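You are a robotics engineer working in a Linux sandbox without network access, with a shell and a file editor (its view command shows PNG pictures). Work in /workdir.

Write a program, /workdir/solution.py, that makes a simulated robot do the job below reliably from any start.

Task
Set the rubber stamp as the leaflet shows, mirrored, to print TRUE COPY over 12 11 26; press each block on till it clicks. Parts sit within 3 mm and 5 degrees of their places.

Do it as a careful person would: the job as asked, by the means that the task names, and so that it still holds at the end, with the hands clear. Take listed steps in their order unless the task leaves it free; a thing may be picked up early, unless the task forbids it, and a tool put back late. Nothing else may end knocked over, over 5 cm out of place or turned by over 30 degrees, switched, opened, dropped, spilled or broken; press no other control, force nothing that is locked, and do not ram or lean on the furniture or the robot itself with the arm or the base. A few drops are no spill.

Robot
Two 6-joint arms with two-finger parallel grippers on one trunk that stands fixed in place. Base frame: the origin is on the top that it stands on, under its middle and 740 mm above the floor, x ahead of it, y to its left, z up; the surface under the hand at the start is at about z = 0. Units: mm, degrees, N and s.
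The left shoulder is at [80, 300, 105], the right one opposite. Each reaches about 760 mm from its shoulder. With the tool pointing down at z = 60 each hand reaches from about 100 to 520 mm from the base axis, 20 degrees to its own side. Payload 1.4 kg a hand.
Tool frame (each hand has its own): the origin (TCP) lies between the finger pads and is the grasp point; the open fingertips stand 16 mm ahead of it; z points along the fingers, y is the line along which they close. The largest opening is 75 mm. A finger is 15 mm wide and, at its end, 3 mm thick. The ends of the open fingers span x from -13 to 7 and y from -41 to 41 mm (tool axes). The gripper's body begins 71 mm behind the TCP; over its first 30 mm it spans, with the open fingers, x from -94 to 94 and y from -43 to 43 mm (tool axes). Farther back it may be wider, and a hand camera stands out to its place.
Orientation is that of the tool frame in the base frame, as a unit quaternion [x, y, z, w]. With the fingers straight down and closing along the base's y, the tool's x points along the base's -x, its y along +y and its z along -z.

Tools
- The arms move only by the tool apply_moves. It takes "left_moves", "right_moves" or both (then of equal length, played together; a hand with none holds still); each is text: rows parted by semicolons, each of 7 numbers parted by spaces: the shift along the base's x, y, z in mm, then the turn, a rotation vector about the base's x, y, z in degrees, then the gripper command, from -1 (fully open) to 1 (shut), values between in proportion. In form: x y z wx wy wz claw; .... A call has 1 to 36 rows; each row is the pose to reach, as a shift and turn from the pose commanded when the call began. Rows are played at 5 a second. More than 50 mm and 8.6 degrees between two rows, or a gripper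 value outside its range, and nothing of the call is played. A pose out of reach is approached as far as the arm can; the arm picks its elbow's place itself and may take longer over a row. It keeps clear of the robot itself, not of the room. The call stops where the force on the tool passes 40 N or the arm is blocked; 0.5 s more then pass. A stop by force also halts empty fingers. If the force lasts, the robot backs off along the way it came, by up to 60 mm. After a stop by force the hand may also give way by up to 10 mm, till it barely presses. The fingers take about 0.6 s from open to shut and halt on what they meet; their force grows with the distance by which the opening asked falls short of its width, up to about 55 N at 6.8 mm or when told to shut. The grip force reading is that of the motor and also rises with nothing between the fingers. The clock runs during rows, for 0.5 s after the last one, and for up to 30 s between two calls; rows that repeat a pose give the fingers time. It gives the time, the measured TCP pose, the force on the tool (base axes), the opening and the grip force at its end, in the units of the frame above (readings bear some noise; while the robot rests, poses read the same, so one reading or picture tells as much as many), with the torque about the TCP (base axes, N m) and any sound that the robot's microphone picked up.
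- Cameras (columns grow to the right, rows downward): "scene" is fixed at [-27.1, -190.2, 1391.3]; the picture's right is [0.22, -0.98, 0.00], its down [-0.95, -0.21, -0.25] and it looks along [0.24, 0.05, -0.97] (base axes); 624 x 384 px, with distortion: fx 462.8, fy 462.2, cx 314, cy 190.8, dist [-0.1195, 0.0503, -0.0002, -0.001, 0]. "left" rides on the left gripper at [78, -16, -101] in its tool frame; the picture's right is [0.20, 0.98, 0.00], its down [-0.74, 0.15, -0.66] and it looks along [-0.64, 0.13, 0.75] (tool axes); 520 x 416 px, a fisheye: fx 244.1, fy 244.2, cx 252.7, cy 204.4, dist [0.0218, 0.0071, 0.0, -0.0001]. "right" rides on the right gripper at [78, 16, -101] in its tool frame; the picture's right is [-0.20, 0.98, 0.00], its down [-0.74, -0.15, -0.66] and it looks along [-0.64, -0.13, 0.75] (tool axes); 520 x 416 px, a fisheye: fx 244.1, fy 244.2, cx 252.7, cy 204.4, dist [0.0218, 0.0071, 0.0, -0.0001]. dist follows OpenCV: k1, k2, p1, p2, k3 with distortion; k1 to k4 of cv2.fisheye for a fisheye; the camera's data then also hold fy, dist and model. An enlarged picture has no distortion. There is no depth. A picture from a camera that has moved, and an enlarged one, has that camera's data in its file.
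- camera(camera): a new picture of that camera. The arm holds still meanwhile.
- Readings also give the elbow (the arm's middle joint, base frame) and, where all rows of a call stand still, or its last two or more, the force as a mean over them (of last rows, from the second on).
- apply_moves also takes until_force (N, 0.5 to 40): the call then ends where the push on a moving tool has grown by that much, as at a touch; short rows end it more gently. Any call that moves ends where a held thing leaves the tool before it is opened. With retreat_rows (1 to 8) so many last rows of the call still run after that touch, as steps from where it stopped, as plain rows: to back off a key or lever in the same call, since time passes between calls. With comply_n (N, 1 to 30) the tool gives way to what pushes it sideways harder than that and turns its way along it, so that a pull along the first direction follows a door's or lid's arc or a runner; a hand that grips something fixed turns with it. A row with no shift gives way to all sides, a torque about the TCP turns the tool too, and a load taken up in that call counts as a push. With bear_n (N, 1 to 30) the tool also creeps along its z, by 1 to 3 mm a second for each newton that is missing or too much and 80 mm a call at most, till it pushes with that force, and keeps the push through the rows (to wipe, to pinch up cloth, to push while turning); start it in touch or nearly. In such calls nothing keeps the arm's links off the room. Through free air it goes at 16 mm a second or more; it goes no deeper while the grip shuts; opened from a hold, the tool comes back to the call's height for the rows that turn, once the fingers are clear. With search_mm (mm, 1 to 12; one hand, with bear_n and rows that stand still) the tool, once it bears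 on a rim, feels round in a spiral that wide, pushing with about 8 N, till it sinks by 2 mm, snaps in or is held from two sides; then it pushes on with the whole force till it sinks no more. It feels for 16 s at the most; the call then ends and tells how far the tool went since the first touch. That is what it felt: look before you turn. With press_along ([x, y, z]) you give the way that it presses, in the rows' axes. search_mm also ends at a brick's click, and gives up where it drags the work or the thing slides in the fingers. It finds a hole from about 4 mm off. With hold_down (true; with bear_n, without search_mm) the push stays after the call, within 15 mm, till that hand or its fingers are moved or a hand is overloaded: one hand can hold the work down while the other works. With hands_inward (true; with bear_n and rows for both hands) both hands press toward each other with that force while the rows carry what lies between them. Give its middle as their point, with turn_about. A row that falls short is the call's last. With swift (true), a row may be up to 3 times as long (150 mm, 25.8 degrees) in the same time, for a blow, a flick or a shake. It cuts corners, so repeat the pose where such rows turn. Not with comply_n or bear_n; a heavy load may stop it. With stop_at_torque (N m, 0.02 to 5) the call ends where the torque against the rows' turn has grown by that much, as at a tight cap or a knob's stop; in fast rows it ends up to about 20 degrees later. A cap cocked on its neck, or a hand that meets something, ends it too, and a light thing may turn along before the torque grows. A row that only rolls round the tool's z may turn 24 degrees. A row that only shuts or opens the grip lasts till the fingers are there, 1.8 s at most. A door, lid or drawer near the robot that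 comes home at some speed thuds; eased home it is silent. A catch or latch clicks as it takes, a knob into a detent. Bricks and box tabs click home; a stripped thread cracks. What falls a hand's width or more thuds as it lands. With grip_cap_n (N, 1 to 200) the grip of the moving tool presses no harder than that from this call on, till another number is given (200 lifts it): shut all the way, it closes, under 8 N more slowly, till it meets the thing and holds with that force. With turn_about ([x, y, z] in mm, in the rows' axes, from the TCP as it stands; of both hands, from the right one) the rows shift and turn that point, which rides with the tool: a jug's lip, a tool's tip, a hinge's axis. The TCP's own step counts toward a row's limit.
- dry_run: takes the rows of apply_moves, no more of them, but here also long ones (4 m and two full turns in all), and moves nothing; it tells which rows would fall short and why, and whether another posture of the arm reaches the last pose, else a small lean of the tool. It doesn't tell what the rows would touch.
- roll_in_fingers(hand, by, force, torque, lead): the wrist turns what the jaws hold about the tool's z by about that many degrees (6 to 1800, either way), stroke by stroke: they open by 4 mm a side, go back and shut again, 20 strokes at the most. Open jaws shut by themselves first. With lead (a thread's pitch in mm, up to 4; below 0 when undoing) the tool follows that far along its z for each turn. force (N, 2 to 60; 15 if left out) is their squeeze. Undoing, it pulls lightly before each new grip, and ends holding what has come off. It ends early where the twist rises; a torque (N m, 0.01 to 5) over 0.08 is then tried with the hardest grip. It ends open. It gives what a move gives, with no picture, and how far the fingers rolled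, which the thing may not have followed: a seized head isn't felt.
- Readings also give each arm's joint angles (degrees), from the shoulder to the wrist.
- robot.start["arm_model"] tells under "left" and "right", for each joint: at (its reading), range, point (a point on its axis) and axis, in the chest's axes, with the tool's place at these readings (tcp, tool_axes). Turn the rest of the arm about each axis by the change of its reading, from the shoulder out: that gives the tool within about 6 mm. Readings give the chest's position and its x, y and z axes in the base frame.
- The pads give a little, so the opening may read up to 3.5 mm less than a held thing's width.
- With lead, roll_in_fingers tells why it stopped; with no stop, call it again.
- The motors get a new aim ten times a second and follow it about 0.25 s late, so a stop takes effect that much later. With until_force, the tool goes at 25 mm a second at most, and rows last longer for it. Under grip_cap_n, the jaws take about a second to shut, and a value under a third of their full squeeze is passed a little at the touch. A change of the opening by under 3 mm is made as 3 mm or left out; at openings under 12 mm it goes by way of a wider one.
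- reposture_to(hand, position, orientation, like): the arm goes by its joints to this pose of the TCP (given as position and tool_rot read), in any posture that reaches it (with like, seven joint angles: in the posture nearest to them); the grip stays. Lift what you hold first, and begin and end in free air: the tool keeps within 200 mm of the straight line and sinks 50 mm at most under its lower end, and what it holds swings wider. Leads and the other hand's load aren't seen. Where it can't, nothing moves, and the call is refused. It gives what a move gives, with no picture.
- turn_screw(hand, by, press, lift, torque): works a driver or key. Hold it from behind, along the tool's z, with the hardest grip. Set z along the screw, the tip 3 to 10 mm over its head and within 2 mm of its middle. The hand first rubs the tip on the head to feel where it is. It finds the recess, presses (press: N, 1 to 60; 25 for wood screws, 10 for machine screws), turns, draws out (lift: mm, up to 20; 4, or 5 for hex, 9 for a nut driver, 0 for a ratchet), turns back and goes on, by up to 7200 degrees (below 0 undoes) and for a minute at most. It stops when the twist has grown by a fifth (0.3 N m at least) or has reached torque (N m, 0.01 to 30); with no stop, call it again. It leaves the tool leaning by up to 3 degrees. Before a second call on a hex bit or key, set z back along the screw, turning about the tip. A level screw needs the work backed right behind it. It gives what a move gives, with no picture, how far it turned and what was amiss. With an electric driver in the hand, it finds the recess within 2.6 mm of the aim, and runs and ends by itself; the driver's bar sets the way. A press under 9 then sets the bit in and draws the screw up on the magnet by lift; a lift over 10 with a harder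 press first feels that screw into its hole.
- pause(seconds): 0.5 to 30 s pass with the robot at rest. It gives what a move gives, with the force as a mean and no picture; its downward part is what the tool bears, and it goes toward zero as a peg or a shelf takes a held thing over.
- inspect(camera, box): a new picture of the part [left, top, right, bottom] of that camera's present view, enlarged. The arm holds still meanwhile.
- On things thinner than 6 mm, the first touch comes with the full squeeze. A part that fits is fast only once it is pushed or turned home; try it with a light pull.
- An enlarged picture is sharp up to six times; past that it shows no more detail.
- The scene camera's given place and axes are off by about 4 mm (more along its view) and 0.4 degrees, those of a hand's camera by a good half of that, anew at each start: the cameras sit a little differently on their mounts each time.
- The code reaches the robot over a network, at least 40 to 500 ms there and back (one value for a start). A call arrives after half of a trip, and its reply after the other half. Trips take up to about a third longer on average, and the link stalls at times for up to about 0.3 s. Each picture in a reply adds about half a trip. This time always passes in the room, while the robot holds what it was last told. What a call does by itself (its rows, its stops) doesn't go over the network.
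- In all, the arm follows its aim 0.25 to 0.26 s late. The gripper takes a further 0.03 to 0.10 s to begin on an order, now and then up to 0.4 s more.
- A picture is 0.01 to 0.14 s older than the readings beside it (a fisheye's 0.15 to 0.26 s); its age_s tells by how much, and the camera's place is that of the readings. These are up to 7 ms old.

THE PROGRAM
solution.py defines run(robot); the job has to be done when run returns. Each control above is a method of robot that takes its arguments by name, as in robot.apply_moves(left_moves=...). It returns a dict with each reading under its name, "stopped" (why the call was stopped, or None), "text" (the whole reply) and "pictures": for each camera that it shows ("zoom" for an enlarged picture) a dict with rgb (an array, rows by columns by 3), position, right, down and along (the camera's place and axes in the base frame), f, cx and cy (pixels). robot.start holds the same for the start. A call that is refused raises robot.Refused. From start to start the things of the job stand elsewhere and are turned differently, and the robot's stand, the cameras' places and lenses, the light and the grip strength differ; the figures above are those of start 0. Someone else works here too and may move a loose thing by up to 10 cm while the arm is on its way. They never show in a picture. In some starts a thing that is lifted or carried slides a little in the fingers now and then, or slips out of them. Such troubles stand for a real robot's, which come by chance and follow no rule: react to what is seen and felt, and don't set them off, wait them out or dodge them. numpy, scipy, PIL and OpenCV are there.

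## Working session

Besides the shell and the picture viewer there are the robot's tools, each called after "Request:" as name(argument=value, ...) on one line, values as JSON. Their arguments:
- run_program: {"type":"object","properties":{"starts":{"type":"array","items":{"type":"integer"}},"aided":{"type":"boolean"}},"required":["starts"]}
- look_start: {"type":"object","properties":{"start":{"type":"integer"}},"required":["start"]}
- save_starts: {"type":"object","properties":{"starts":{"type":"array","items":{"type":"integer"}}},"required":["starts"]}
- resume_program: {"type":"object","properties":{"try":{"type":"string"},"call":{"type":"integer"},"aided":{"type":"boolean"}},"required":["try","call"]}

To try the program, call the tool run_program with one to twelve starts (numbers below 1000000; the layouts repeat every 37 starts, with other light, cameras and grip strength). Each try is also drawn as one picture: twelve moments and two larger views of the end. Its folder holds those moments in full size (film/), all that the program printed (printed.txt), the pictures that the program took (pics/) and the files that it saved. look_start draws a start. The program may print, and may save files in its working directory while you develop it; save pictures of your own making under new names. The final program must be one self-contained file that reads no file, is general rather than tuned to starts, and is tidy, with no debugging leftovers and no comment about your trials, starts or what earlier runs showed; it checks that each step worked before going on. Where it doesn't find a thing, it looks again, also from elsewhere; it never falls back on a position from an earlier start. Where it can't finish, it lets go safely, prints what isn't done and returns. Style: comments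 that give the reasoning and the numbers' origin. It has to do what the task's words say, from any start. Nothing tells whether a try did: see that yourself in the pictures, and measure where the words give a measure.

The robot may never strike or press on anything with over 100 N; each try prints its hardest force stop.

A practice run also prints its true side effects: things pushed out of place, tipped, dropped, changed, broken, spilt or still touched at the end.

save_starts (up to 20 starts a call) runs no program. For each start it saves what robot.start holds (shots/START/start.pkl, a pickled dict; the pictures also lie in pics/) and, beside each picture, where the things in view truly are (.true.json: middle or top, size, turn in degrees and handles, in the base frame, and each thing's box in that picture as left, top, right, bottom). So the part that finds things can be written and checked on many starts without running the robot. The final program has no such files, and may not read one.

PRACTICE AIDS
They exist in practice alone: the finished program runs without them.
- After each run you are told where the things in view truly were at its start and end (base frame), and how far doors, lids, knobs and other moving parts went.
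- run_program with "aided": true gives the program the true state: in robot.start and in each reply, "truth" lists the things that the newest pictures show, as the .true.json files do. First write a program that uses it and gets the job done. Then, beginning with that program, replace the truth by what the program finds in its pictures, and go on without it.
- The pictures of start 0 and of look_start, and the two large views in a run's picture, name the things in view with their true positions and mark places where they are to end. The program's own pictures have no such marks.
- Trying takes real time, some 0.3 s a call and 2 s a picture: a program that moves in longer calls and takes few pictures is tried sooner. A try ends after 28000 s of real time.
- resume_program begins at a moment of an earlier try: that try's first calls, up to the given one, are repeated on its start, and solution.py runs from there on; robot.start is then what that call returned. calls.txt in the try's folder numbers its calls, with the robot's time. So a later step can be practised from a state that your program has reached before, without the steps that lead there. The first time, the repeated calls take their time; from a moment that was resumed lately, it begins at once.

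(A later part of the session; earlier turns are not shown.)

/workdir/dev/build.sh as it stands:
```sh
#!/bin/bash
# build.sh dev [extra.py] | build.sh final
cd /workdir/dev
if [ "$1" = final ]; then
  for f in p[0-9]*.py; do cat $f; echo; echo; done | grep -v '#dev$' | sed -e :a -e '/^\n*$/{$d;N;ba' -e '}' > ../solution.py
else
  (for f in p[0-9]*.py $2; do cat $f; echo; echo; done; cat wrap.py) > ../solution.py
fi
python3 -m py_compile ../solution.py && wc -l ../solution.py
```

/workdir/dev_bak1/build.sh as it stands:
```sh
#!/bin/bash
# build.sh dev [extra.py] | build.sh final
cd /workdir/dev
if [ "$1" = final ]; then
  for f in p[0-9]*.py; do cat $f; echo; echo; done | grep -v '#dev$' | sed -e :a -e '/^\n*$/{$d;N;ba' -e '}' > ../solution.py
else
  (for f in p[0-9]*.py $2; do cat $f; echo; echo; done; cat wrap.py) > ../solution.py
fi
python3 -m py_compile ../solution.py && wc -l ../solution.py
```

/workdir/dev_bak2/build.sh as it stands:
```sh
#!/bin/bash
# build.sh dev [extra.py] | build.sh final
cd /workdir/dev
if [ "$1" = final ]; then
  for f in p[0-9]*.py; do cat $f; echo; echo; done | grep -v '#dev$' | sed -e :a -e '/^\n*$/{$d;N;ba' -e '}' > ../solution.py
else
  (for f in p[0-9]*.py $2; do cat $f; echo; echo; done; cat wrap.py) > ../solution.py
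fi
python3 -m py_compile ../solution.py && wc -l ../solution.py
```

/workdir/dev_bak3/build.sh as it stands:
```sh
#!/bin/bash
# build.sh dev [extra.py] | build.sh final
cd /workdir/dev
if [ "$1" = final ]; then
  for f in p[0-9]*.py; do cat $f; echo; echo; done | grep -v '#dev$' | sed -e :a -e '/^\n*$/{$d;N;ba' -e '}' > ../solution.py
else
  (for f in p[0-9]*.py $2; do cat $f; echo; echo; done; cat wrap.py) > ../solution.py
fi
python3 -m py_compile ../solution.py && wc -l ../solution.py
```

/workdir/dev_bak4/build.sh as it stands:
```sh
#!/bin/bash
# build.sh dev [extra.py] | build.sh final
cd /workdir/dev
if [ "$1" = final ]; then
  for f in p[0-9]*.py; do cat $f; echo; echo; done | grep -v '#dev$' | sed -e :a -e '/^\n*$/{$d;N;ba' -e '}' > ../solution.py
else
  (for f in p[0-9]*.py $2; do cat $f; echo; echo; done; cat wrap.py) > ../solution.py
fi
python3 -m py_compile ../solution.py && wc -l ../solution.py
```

```bash
cd /workdir/dev; ./build.sh final; sed -n 1,820p ../solution.py | head -c 29000
```

```text
2281 ../solution.py
"""Sets the rubber stamp: TRUE COPY over 12 11 26, mirrored, in the leaflet's order.

The 14 type blocks lie on their sides. Each is gripped with the hand leaning one way and put down
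with the hand leaning the other way, which stands it up. Its glyph is read from above, and when its
turn has come it is gripped again, steered over its stud by the hand camera, and pressed till it
clicks. The arms' readings are several mm and degrees off, so the studs also serve to calibrate them.

Units: mm, degrees, N. Poses are 4 x 4 matrices in the base frame unless a comment says otherwise.
"""
import itertools
import math

import cv2
import numpy as np
from scipy.optimize import least_squares
from scipy.spatial.transform import Rotation

# ------------------------------------------------------------------------------------------------
# Poses
# ------------------------------------------------------------------------------------------------

UP = np.array([0.0, 0.0, 1.0])
DOWN = np.diag([-1.0, 1.0, -1.0])       # the tool's axes with the fingers straight down


def rot(vector):
    return Rotation.from_rotvec(np.array(vector, float), degrees=True).as_matrix()


def rotvec(R):
    return Rotation.from_matrix(R).as_rotvec(degrees=True)


def spin(axis, angle):
    """Rotation matrices about the x, y or z axis (0, 1, 2) for an array of angles."""
    a = np.radians(angle)
    i, j = (axis + 1) % 3, (axis + 2) % 3
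    R = np.zeros(np.shape(a) + (3, 3))
    R[..., axis, axis] = 1
    R[..., i, i] = R[..., j, j] = np.cos(a)
    R[..., j, i] = np.sin(a)
    R[..., i, j] = -np.sin(a)
    return R


def turn_onto(a, b):
    """The least turn that takes one direction into another."""
    axis = np.cross(a, b)
    return rot(unit(axis) * math.degrees(math.atan2(norm(axis), np.dot(a, b))))


def pose(R=np.eye(3), p=(0, 0, 0)):
    p = np.asarray(p, float)
    T = np.zeros(np.broadcast_shapes(R.shape[:-2], p.shape[:-1]) + (4, 4))
    T[..., :3, :3], T[..., :3, 3], T[..., 3, 3] = R, p, 1
    return T


def flat(x, y, yaw, z=0.0):
    """The pose of a level thing."""
    return pose(spin(2, yaw), np.stack(np.broadcast_arrays(x, y, z), -1))


def yaw_of(T):
    return math.degrees(math.atan2(T[1, 0], T[0, 0]))


def inv(T):
    R = np.swapaxes(T[..., :3, :3], -1, -2)
    return pose(R, -(R @ T[..., :3, 3:])[..., 0])


def place(T, points):
    """Points (n x 3) carried by one pose or by an array of poses."""
    points = np.asarray(points, float)
    if points.ndim == 1:
        return T[..., :3, :3] @ points + T[..., :3, 3]
    return points @ np.swapaxes(T[..., :3, :3], -1, -2) + T[..., None, :3, 3]


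def shifted(T, by):
    return pose(T[..., :3, :3], T[..., :3, 3] + by)


def twist(T):
    """Shift and turn of a pose as six numbers; nudge() is the reverse."""
    return np.concatenate([T[..., :3, 3], rotvec(T[..., :3, :3])], -1)


def nudge(d):
    return pose(rot(d[3:]), d[:3])


def apart(A, B):
    """Distance and angle between two poses."""
    return norm(A[:3, 3] - B[:3, 3]), norm(rotvec(A[:3, :3].T @ B[:3, :3]))


def norm(v):
    return np.linalg.norm(v, axis=-1)


def unit(v):
    return v / np.maximum(norm(v), 1e-9)[..., None]


def grid(*axes):
    return np.stack(np.meshgrid(*axes, indexing='ij'), -1).reshape(-1, len(axes)).astype(float)


# ------------------------------------------------------------------------------------------------
# Kinematics. The lengths and ranges are those of robot.start['arm_model'], written for the right
# arm in closed form; the left arm is its mirror image.
# ------------------------------------------------------------------------------------------------

SIDES = {'right': 1, 'left': -1}
ARM_ROOT = np.array([60.0, -300.0, 105.0])
SHOULDER_OUT, UPPER_ARM, FOREARM, WRIST_DROP, ELBOW_ZERO = 20.0, 264.0, 252.2, 74.0, 103.77
WRIST_TO_TCP = np.array([44.0, 0.0, 166.3])
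JOINT_MIN = np.array([-148.0, -88, 16, -88, 2, -118])      # the elbow is straight at 14
JOINT_MAX = np.array([173.0, 118, 175, 88, 178, 118])


def mirror(side, T):
    m = np.array([1, SIDES[side], 1, 1.0])
    return T * m[:, None] * m


def chain(side, q):
    """The tool's pose, and the places of shoulder, elbow, joint 4, wrist and the wrist's motor."""
    q = np.asarray(q, float)
    A = spin(2, q[..., 0])
    shoulder = ARM_ROOT + A[..., 0] * SHOULDER_OUT
    elbow = shoulder + (A @ spin(1, q[..., 1]))[..., 2] * UPPER_ARM
    fourth = elbow + (A @ spin(1, q[..., 1] + q[..., 2] - ELBOW_ZERO))[..., 0] * FOREARM
    B = A @ spin(1, q[..., 1] + q[..., 2] + q[..., 3] - 180)
    wrist = fourth - B[..., 2] * WRIST_DROP
    R = B @ spin(0, 90 - q[..., 4]) @ DOWN @ spin(2, q[..., 5])
    joints = np.stack([shoulder, elbow, fourth, wrist, wrist + 45 * B[..., 0]], -2)
    return mirror(side, pose(R, wrist + R @ WRIST_TO_TCP)), joints * [1, SIDES[side], 1]


def forward(side, q):
    return chain(side, q)[0]


def jacobian(side, q, point=(0, 0, 0)):
    """The shift of a point of the tool for one degree of each joint (3 x 6)."""
    return (place(forward(side, q + 0.01 * np.eye(6)), point) - place(forward(side, q), point)).T / 0.01


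def inverse(side, T):
    """Joint angles for tool poses (elbow up); NaN where the arm is too short."""
    T = mirror(side, T)
    R = T[..., :3, :3]
    w = T[..., :3, 3] - R @ WRIST_TO_TCP - ARM_ROOT
    q1 = np.degrees(np.arctan2(w[..., 1], w[..., 0]))
    R = spin(2, -q1) @ R
    q5 = 90 - np.degrees(np.arcsin(np.clip(R[..., 1, 2], -1, 1)))
    pitch = np.arctan2(-R[..., 0, 2], -R[..., 2, 2])
    out = norm(w[..., :2]) - SHOULDER_OUT + WRIST_DROP * np.sin(pitch)
    up = w[..., 2] + WRIST_DROP * np.cos(pitch)
    d = np.hypot(out, up)
    d = np.where((d < UPPER_ARM + FOREARM) & (d > 50), d, np.nan)
    q2 = np.degrees(np.arctan2(out, up) - np.arccos((UPPER_ARM ** 2 + d * d - FOREARM ** 2) / (2 * UPPER_ARM * d)))
    q3 = 90 + ELBOW_ZERO - np.degrees(np.arccos((UPPER_ARM ** 2 + FOREARM ** 2 - d * d) / (2 * UPPER_ARM * FOREARM)))
    roll = DOWN @ spin(0, q5 - 90) @ spin(1, -np.degrees(pitch)) @ R
    q6 = np.degrees(np.arctan2(roll[..., 1, 0], roll[..., 0, 0]))
    return np.stack([q1, q2, q3, np.degrees(pitch) + 180 - q2 - q3, q5, q6], -1)


def joint_room(q):
    """Degrees left to the nearest joint end; far below zero where there is no solution."""
    return np.nan_to_num(np.minimum(q - JOINT_MIN, JOINT_MAX - q), nan=-99.0).min(-1)


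def levers(q):
    """For each joint, the level reach of the weight that it bears, in units of 300 mm."""
    q2, q3, q4, q5 = np.moveaxis(np.radians(q[..., 1:5]), -1, 0)
    forearm = FOREARM * np.cos(q2 + q3 - math.radians(ELBOW_ZERO))
    wrist = (WRIST_DROP + 70 * np.sin(q5)) * np.sin(q2 + q3 + q4)
    return np.stack([0 * q2, UPPER_ARM * np.sin(q2) + (2 * forearm + wrist) / 3, forearm + wrist / 2, wrist,
                     70 * np.cos(q5), 0 * q2], -1) / 300


# ------------------------------------------------------------------------------------------------
# The parts, measured in enlarged pictures.
# Block frame: origin in the middle of the cream body, y toward the glyph's head, z out of its face.
# Mount frame: origin in the middle of the black plate's top, y toward the row of letters.
# ------------------------------------------------------------------------------------------------

BLOCK = np.array([7.3, 9.1, 8.6])       # half sizes of the body
BLOCK_ROUNDING = 0.45
RELIEF = 1.8                            # the red glyph stands this far proud of it
PLATE = np.array([76.0, 34.0])          # half sizes
PLATE_Z = 82.0
SHEEN = 1.35                            # it shines, but less than so many times as bright as the table
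STUD = np.array([4.0, 5.0, 3.0])        # half sizes
STUD_ROUNDING = 0.8
CRADLE = np.array([83.0, 40.0])         # half sizes of the wooden stand that holds the mount
BOARD = np.array([99.0, 49.0, 10.0])    # half sizes and height of the board under it
CORNERS = grid([-1, 1], [-1, 1], [-1, 1])

# The leaflet is an A3 sheet that leans back on a stand; its frame lies in the middle of its foot.
SHEET = pose(spin(0, 63), (0, -96, 0))
LEAFLET = np.array([(x, y, z) for x in (-210, 210) for y, z in ((-96, 0), (96, 0), (39, 265))], float)
# Its six drawings: left, right, bottom, top on the sheet, and lightness against the paper's.
DRAWINGS = [(-192, -70, 167, 218, 0.2), (-60, 62, 160, 212, 0.45), (73, 195, 160, 212, 0.45),
            (-195, -73, 30, 85, 0.55), (-62, 60, 45, 100, 0.3), (72, 194, 36, 91, 0.3)]


def arc(x, y, rx, ry, start, end):
    return [(x + rx * math.cos(a), y + ry * math.sin(a)) for a in np.radians(np.linspace(start, end, 14))]


# The glyphs' strokes as they print; on a block they are mirrored.
STROKE = 2.0
BOWL = [(-4.4, -6.3), (-4.4, 6.3)] + arc(0.9, 2.9, 3.5, 3.4, 90, -90) + [(-4.4, -0.5)]
GLYPHS = {
    'T': [[(-4.7, 6.3), (4.7, 6.3)], [(0, 6.3), (0, -6.3)]],
    'R': [BOWL, [(0, -0.5), (4.4, -6.3)]],
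    'U': [[(-4.4, 6.3)] + arc(0, -2, 4.4, 4.3, 180, 360) + [(4.4, 6.3)]],
    'E': [[(4.4, 6.3), (-4.4, 6.3), (-4.4, -6.3), (4.4, -6.3)], [(-4.4, 0), (2.7, 0)]],
    'C': [arc(0, 0, 4.7, 6.3, 45, 315)],
    'O': [arc(0, 0, 4.7, 6.3, 0, 180), arc(0, 0, 4.7, 6.3, 180, 360)],
    'P': [BOWL],
    'Y': [[(-4.7, 6.3), (0, 0), (4.7, 6.3)], [(0, 0), (0, -6.3)]],
    '1': [[(-3, 3.6), (0.5, 6.3), (0.5, -6.3)], [(-3, -6.3), (3.6, -6.3)]],
    '2': [arc(0, 2.7, 4.2, 3.6, 165, -40) + [(-4.4, -6.3), (4.4, -6.3)]],
    '6': [arc(0, -2.5, 4.2, 3.8, 0, 360), [(-4.2, -2.5)] + arc(1, 0, 5.2, 6.3, 180, 65)],
}

# Glyph, stud and leaflet step of each place. Seen from above the text runs from right to left.
PLACES = ([(g, x, 20.0, 0) for g, x in zip('TRUE', (61, 45, 29, 13))]
          + [(g, x, 20.0, 1) for g, x in zip('COPY', (-13, -29, -45, -61))]
          + [(g, x, -20.0, 2) for g, x in zip('121126', (50, 34, 8, -8, -34, -50))])
STUDS = np.array([(x, y, 0.0) for _, x, y, _ in PLACES])


# ------------------------------------------------------------------------------------------------
# Pictures
# ------------------------------------------------------------------------------------------------

def ramp(x, low, high):
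    return np.clip((x - low) / (high - low), 0, 1)


def camera_pose(picture):
    axes = np.array([picture['right'], picture['down'], picture['along']], float).T
    return pose(Rotation.from_matrix(axes).as_matrix(), picture['position'])


def lens_pixels(picture, points):
    """Where points of the camera's frame fall in its whole, distorted picture."""
    points = np.atleast_2d(points)
    r = np.maximum(norm(points[:, :2]), 1e-6)
    k = picture['dist']
    if picture.get('model') == 'fisheye':
        t = np.arctan2(r, points[:, 2])
        bent = t * (1 + k[0] * t ** 2 + k[1] * t ** 4)
    else:
        t = np.minimum(r / np.maximum(points[:, 2], 1e-6), 1.5)
        bent = t * (1 + k[0] * t ** 2 + k[1] * t ** 4)
    return points[:, :2] * (picture['f'] * bent / r)[:, None] + [picture['cx'], picture['cy']]


class View:
    """An enlarged (so undistorted) picture, its camera's pose, and its colours sorted by material."""

    def __init__(self, picture, camera):
        self.camera = camera
        self.f, self.centre = picture['f'], np.array([picture['cx'], picture['cy']])
        self.rgb = cv2.GaussianBlur(np.asarray(picture['rgb'], np.float32), (0, 0), 0.8)
        self.size = np.array(self.rgb.shape[1::-1])
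        red, green, blue = (cv2.GaussianBlur(self.rgb, (0, 0), 0.6)[..., c] + 6 for c in range(3))
        # Log ratios of the channels do not change with the light's strength.
        self.greenness = np.log(green / red)
        self.warmth = np.log(red / blue)
        self.light = green
        self.covered = np.zeros(green.shape, bool)      # pixels known to show the robot
        # The green table is in every picture and serves as the measure for cast and exposure. In this tint,
        # which warm or cold light hardly changes, it has 0.13 to 0.31, and cream some 0.17 less.
        self.tint = self.greenness + self.warmth / 4
        table = self.tint > 0.1
        usual = np.median(self.tint[table]) if table.mean() > 0.01 else 0.22
        self.table = self.tint > 0.7 * usual - 0.035
        self.table_light = np.median(green[self.table]) if self.table.mean() > 0.01 else 80.0
        self.red = self.greenness < -0.6
        # In red, cream blocks and bright studs both stand out best; the root evens out the grain.
        # The table is dimmed, or a block's shaded face would merge with it.
        self.relief = np.sqrt(self.rgb[..., 0]) * (1 - 1.2 * np.clip(self.tint, -0.05, 0.4))

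    @property
    def eye(self):
        return self.camera[:3, 3]

    def pixels(self, points):
        p = (np.asarray(points, float) - self.eye) @ self.camera[:3, :3]
        return p[..., :2] / np.maximum(p[..., 2:], 1e-3) * self.f + self.centre

    def on_level(self, pixels, z):
        """The points at height z that these pixels show."""
        xy = (np.asarray(pixels, float) - self.centre) / self.f
        rays = np.concatenate([xy, np.ones_like(xy[..., :1])], -1) @ self.camera[:3, :3].T
        return self.eye + rays * ((z - self.eye[2]) / np.minimum(rays[..., 2:], -1e-3))

    def scale(self, point):
        """Pixels to the millimetre at a point."""
        return self.f / max((point - self.eye) @ self.camera[:3, 2], 1.0)

    def inside(self, pixels, border=0):
        return ((pixels >= border) & (pixels <= self.size - 1 - border)).all(-1)

    def sample(self, image, pixels):
        """Values at pixels (any shape x 2), interpolated; zero outside the picture."""
        uv = np.clip(pixels, -9, 9999).astype(np.float32).reshape(-1, 2)
        n = len(uv)
        uv = np.resize(uv, (n // 1024 + 1, 1024, 2))    # remap wants a map of moderate sides
        values = cv2.remap(image.astype(np.float32, copy=False), uv, None, cv2.INTER_LINEAR)
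        return values.reshape(-1, *image.shape[2:])[:n].reshape(pixels.shape[:-1] + image.shape[2:])

    def shows(self, points, border=0):
        """Which points are in the picture and not behind the robot."""
        pixels = self.pixels(points)
        return self.inside(pixels, border) & (self.sample(self.covered, pixels) < 0.5)

    def outline(self, points, grow=0):
        """Mask of the convex outline of some points."""
        mask = np.zeros(self.rgb.shape[:2], np.uint8)
        points = points[(points - self.eye) @ self.camera[:3, 2] > 5]
        if len(points) < 3:
            return mask > 0
        hull = cv2.convexHull(np.clip(self.pixels(points), -2e4, 2e4).astype(np.int32))
        cv2.fillConvexPoly(mask, hull, 1)
        if grow >= 1:
            cv2.polylines(mask, [hull], True, 1, int(2 * grow))
        return mask > 0


def hidden(eye, points, boxes):
    """Which points lie behind one of the boxes (pose, half sizes), seen from the eye."""
    result = np.zeros(len(points), bool)
    for T, half in boxes:
        Ti = inv(T)
        start = place(Ti, eye)
        ray = place(Ti, points) - start
        ray[np.abs(ray) < 1e-9] = 1e-9
        a, b = (-half - start) / ray, (half - start) / ray
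        enter, leave = np.minimum(a, b).max(1), np.maximum(a, b).min(1)
        result |= (enter < leave) & (leave > 0) & (enter < 1 - 0.6 / norm(ray))
    return result


def box_edges(half, radius, eye, centre=np.zeros(3), shiny=False):
    """Sample points on a rounded box's visible edges: place, direction, and a direction to the lighter side.

    The last is zero for edges between two visible faces, where either side may be the lighter.
    Of a shiny box only the top is plain. It is bright as far round as it mirrors what is above it.
    """
    rows = []
    for k, si, sj in itertools.product(range(3), (-1, 1), (-1, 1)):
        along, corner = np.eye(3)[k], np.roll([0.0, si, sj], k)
        middle = centre + corner * (half - radius)
        sight = unit((eye - middle) * (1 - along))
        facing = (unit(eye - middle) * corner)[corner != 0]
        if shiny:
            if corner[2] <= 0:
                continue
            normal = unit(sight + corner * [1, 1, 0])
            lighter = -corner * [1, 1, 0]
        elif facing.max() < 0 or 0 <= facing.min() < 0.1:
            continue                    # hidden, or so near the outline that the two run together
        elif facing.min() < 0:
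            normal = unit(corner - sight * (corner @ sight))
            lighter = -normal
        else:
            normal, lighter = unit(corner), np.zeros(3)
        for t in np.linspace(-1, 1, int(2 * half[k] / 1.2)) * (half[k] - radius - 0.8):
            rows.append([middle + radius * normal + t * along, along, lighter])
    return np.array(rows).reshape(-1, 3, 3)


class Fit:
    """A pose found in a picture and the covariance of its twist.

    support: the share of its edges that were found. length: how many mm of plain edge it explains.
    """

    def __init__(self, T, covariance, support=0.0, length=0.0):
        self.T, self.covariance, self.support, self.length = T, covariance, support, length


def edge_pixels(view, T, edges):
    """Each sample's pixel, the directions along and across its edge, and which side is lighter (0: either)."""
    uv, ahead, aside = (view.pixels(place(T, edges[:, 0] + 0.01 * step)) for step in (0, edges[:, 1], edges[:, 2]))
    along = (ahead - uv) / norm(ahead - uv)[:, None]
    across = along[:, ::-1] * [1, -1]
    return uv, along, across, np.sign(((aside - uv) * across).sum(1))


def likely_shifts(view, T, edges, span):
    """The three shifts across the view, up to span mm, at which the edges best meet the picture's."""
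    scale = view.scale(T[:3, 3])
    uv, _, across, sense = edge_pixels(view, T, edges)
    steps = np.arange(-span, span + 0.1, 0.5)
    shifts = grid(steps, steps)
    at = uv + scale * shifts[:, None]
    rise = view.sample(view.relief, at + 0.6 * scale * across) - view.sample(view.relief, at - 0.6 * scale * across)
    rise = np.where(sense == 0, np.abs(rise), rise * sense) * view.inside(at, scale)
    score = (np.clip(rise / 2, -0.3, 1).mean(1) - 0.03 * (norm(shifts) / span) ** 2).astype(np.float32)
    peaks = np.nonzero(score == cv2.dilate(score.reshape(len(steps), -1), np.ones((7, 7))).ravel())[0]
    return shifts[peaks[np.argsort(-score[peaks])[:3]]] @ view.camera[:3, :2].T


def fit_edges(view, expected, edges_at, sigma, span=0.0):
    """Moves a pose till its edges lie on the picture's.

    edges_at: gives the visible edge samples for a pose.
    sigma: how well shift and turn are known beforehand, in the thing's own axes.
    span: how far (mm) to search first, if the pose may be off by more than 2 mm.
    """
    prior = np.diag(1 / np.square(np.array(sigma, float)))
    best = Fit(expected, np.linalg.inv(prior))

    def shown(T):
        edges = edges_at(T)
        return edges[view.shows(place(T, edges[:, 0]), 6)]

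    def merit(fit):
        off = twist(inv(expected) @ fit.T)
        return fit.length - 0.5 * off @ prior @ off
    edges = shown(expected)
    if len(edges) < 12:
        return best
    for shift in likely_shifts(view, expected, edges, span) if span else [0]:
        fit = Fit(shifted(expected, shift), None)
        for reaches in ((2.0, 1.4, 1.0), (0.7, 0.5)):
            edges = shown(fit.T)
            fit = snap_edges(view, fit.T, edges, expected, prior, reaches) if len(edges) >= 12 else best
        best = max(best, fit, key=merit)
    return best


def snap_edges(view, T, edges, expected, prior, reaches):
    """Rounds of finding the nearest edges, within so many mm to both sides, and moving the pose to them."""
    scale, points = view.scale(T[:3, 3]), edges[:, 0]
    for reach in reaches:
        uv, along, across, sense = edge_pixels(view, T, edges)
        n = int(max(2, round(reach * scale))) + 2
        steps = np.arange(-n, n + 1.0)
        strip = uv[:, None, None] + steps[:, None, None] * across[:, None, None] \
            + np.array([-1.5, 0, 1.5])[:, None] * along[:, None, None]
        profile = view.sample(view.relief, strip).mean(2)
        slope = profile[:, 2:] - profile[:, :-2]
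        slope = np.where(sense[:, None] == 0, np.abs(slope), slope * sense[:, None])
        best = 1 + (slope[:, 1:-1] * (1 - 0.4 * (steps[2:-2] / n) ** 2)).argmax(1)
        left, peak, right = (slope[np.arange(len(best)), best + d] for d in (-1, 0, 1))
        offset = best + 1 - n + np.clip(0.5 * (left - right) / np.minimum(left - 2 * peak + right, -1e-6), -1, 1)
        peak = peak * (peak >= np.maximum(left, right))
        found = uv + offset[:, None] * across
        J = np.stack([((view.pixels(place(T @ nudge(0.01 * d), points)) - uv) * across).sum(1) / 0.01
                      for d in np.eye(6)], 1)
        miss = offset
        for _ in range(3):
            # Neighbouring samples err alike, so each counts as good to 0.3 mm only.
            weight = ramp(peak, 0.1, 0.4) / (1 + (miss / (0.35 * reach * scale + 0.3)) ** 2) ** 2 / (0.3 * scale) ** 2
            information = J.T @ (J * weight[:, None]) + prior
            T = T @ nudge(np.linalg.solve(information, J.T @ (weight * miss) - prior @ twist(inv(expected) @ T)))
            miss = ((found - view.pixels(place(T, points))) * across).sum(1)
    near = np.exp(-(miss / max(0.25 * scale, 0.9)) ** 2)
    return Fit(T, np.linalg.inv(information), np.mean((peak > 0.16) & (near > 0.37)), 1.2 * near @ ramp(peak, 0.1, 0.7))


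# ------------------------------------------------------------------------------------------------
# Finding things in pictures
# ------------------------------------------------------------------------------------------------

def best_level_pose(score, middle, spans, steps):
    """Grid search over x, y and yaw, narrowed twice; gives the pose and its score."""
    middle, spans, steps = (np.array(a, float) for a in (middle, spans, steps))
    for _ in range(3):
        trials = middle + grid(*[np.arange(-span, span + 1e-6, step) for span, step in zip(spans, steps)])
        scores = np.concatenate([score(flat(*part.T)) for part in np.array_split(trials, len(trials) // 5000 + 1)])
        middle, spans, steps = trials[scores.argmax()], steps, steps / 3
    return flat(*middle), scores.max()


def find_mount(views):
    """The mount's rough pose (either way round): a dark plate in a frame of orange wood."""
    plate = grid(np.linspace(-70, 70, 8), [-30, -8, 8, 30], [PLATE_Z])
    wood = np.concatenate([grid([-93, 93], [-42, -14, 14, 42], [8]), grid([-60, 0, 60], [-45, 45], [8]),
                           grid([-82, 82], [-25, 25], [30, 75]), grid([-62, 62], [-40, 40], [30, 65])])
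    maps = []
    for view in views:
        orange = ramp(-view.greenness, 0.15, 0.3) * ramp(view.warmth, 0.3, 0.5)
        dark = ramp(-view.light / view.table_light, -1.0, -0.7) * (1 - orange) * ~view.table
        maps.append(np.dstack([dark, orange, np.ones_like(dark)]) * ~view.covered[..., None])

    def score(poses):
        result = 1.0
        for channel, points in enumerate((plate, wood)):
            total = sum(v.sample(m, v.pixels(place(poses, points))).mean(1) for v, m in zip(views, maps))
            result = result * total[:, channel] / (total[:, 2] + 0.3)
        return result
    foot, best = best_level_pose(score, (380, 0, -90), (300, 360, 90), (12, 12, 12))
    return shifted(foot, PLATE_Z * UP), best


def find_leaflet(views, middle, spans):
    """The leaflet's pose: where the pictures best correlate with its paper, drawings and foot."""
    spots = grid(np.r_[-203, -170, -130, -90, -40, 0, 40, 90, 130, 170, 203],
                 np.r_[8, 20, 55, 75, 115, 148, 178, 200, 232, 268], [0])
    shade = np.ones(len(spots))
    for left, right, bottom, top, lightness in DRAWINGS:
        shade[(spots[:, 0] > left) & (spots[:, 0] < right) & (spots[:, 1] > bottom) & (spots[:, 1] < top)] = lightness
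    table = np.concatenate([grid(np.linspace(-200, 200, 11), [-104], [0]), grid([-220, 220], [-100, -90], [0])])
    points = np.concatenate([place(SHEET, spots), table])
    shade = np.r_[shade, np.full(len(table), 0.4)]
    maps = [np.dstack([np.log(cv2.GaussianBlur(v.light, (0, 0), 1.2)), ~v.covered]).astype(np.float32) for v in views]

    def score(poses):
        total, count = 0.0, 0.3 * len(points)
        for view, image in zip(views, maps):
            values = view.sample(image, view.pixels(place(poses, points)))
            seen = values[..., 1] > 0.99
            n = seen.sum(1)
            a, b = ((x - (x * seen).sum(1, keepdims=True) / np.maximum(n, 1)[:, None]) * seen
                    for x in (values[..., 0], np.log(shade)))
            total = total + n * (a * b).sum(1) / np.sqrt(((a * a).sum(1) + 0.02 * n + 1) * ((b * b).sum(1) + 1))
            count = count + n
        return total / count
    return best_level_pose(score, middle, spans, (12, 12, 4))


def search_studs(view, mount):
    """The empty mount's pose (either way round) from the bright spots on its plate; None if they do not match."""
    scale, top = view.scale(mount[:3, 3]), 2 * STUD[2]
    light = np.log(view.light)
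    contrast = cv2.GaussianBlur(light, (0, 0), 2.2 * scale) - cv2.GaussianBlur(light, (0, 0), 5 * scale)
    peaks = (contrast == cv2.dilate(contrast, np.ones((int(7 * scale) | 1,) * 2))) & (contrast > 0.08) & ~view.covered
    peaks &= cv2.blur(view.table.astype(np.float32), (int(14 * scale),) * 2) < 0.2
    pixels = np.argwhere(peaks)[np.argsort(-contrast[peaks]), ::-1].astype(float)
    spots = place(inv(mount), view.on_level(pixels, mount[2, 3] + top)) @ [1, 1j, 0]
    pixels, spots = pixels[np.abs(spots) < 150][:40], spots[np.abs(spots) < 150][:40]
    studs = STUDS @ [1, 1j, 0]
    # Any two spots may be any two studs that lie far apart. As complex numbers, the ratio is scale and turn.
    i, j, k, m = grid(range(len(spots)), range(len(spots)), range(14), range(14)).astype(int).T
    ratio = (spots[i] - spots[j]) / (studs[k] - studs[m] + 1e-9)
    keep = (k < m) & (np.abs(studs[k] - studs[m]) > 70) & (np.abs(ratio * np.sign(ratio.real) - 1) < 0.35)
    if len(spots) < 8 or not keep.any():
        return None
    laid = spots[i[keep], None] + ratio[keep, None] * (studs - studs[k[keep], None])
    gaps = np.abs(laid[..., None] - spots)
    best, lens = (np.inf, None), np.array([[view.f, 0, view.centre[0]], [0, view.f, view.centre[1]], [0, 0, 1]])
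    for trial in np.argsort(np.minimum(gaps.min(2), 6).sum(1))[:30]:
        gap, turned = gaps[trial], ratio[keep][trial].real < 0
        T = inv(view.camera) @ mount @ pose(spin(2, 180 * turned))
        for reach in (6, 4, 2.5):
            near = gap.min(1) < reach
            if near.sum() < 8:
                break
            _, turn, shift = cv2.solvePnP(STUDS[near] + top * UP, pixels[gap.argmin(1)[near]], lens, None,
                                          cv2.Rodrigues(T[:3, :3].copy())[0], T[:3, 3:].copy(), True)
            T = pose(cv2.Rodrigues(turn)[0], shift[:, 0])
            gap = norm(view.pixels(place(view.camera @ T, STUDS + top * UP))[:, None] - pixels) / scale
        else:
            best = min(best, (np.minimum(gap.min(1), 2.5).sum(), view.camera @ T), key=lambda found: found[0])
    return best[1]


def block_boxes(T):
    """A block's body and its glyph, as boxes."""
    return [(T, BLOCK), (T @ pose(p=(0, 0, BLOCK[2])), np.array([5.8, 7.4, RELIEF]))]


def seat(index):
    """The pose, in the mount's frame, of a block that is home on its stud."""
    return pose(p=STUDS[index] + [0, 0, BLOCK[2]])


def fit_mount(view, mount, filled, sigma, span=0.0, boxes=()):
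    """The mount's exact pose, from its free studs and from the blocks that sit on it."""
    eye = place(inv(mount), view.eye)
    boxes = [(inv(mount) @ T, half + 1.5) for T, half in boxes]
    edges = []
    for index, stud in enumerate(STUDS):
        if index in filled:
            edges.append(box_edges(BLOCK, BLOCK_ROUNDING, eye, seat(index)[:3, 3]))
            boxes += block_boxes(seat(index))
        else:
            edges.append(box_edges(STUD, STUD_ROUNDING, eye, stud + [0, 0, STUD[2]], shiny=True))
    edges = np.concatenate(edges)
    edges = edges[~hidden(eye, edges[:, 0], boxes)]
    return fit_edges(view, mount, lambda T: edges, sigma, span)


def fit_block(view, expected, sigma, span=0.0, boxes=()):
    """A block's exact pose. The glyph and the given boxes may hide some of its edges."""
    def edges_at(T):
        edges = box_edges(BLOCK, BLOCK_ROUNDING, place(inv(T), view.eye))
        return edges[~hidden(view.eye, place(T, edges[:, 0]), block_boxes(T)[1:] + list(boxes))]
    return fit_edges(view, expected, edges_at, sigma, span)


def on_face(T, slide, turn, lift, tilt):
    """Sigmas for fit_block of a block that can slide and turn on a face, the one nearest to level in T."""
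    normal = np.arange(3) == np.abs(T[2, :3]).argmax()
    return np.r_[np.where(normal, lift, slide), np.where(normal, turn, tilt)]


def block_mask(view, reddest=-0.22, dimmest=0.6):
    """Pixels that may belong to a block: cream or red, so neither table, wood nor anything dark."""
    cream = (view.greenness > red
```

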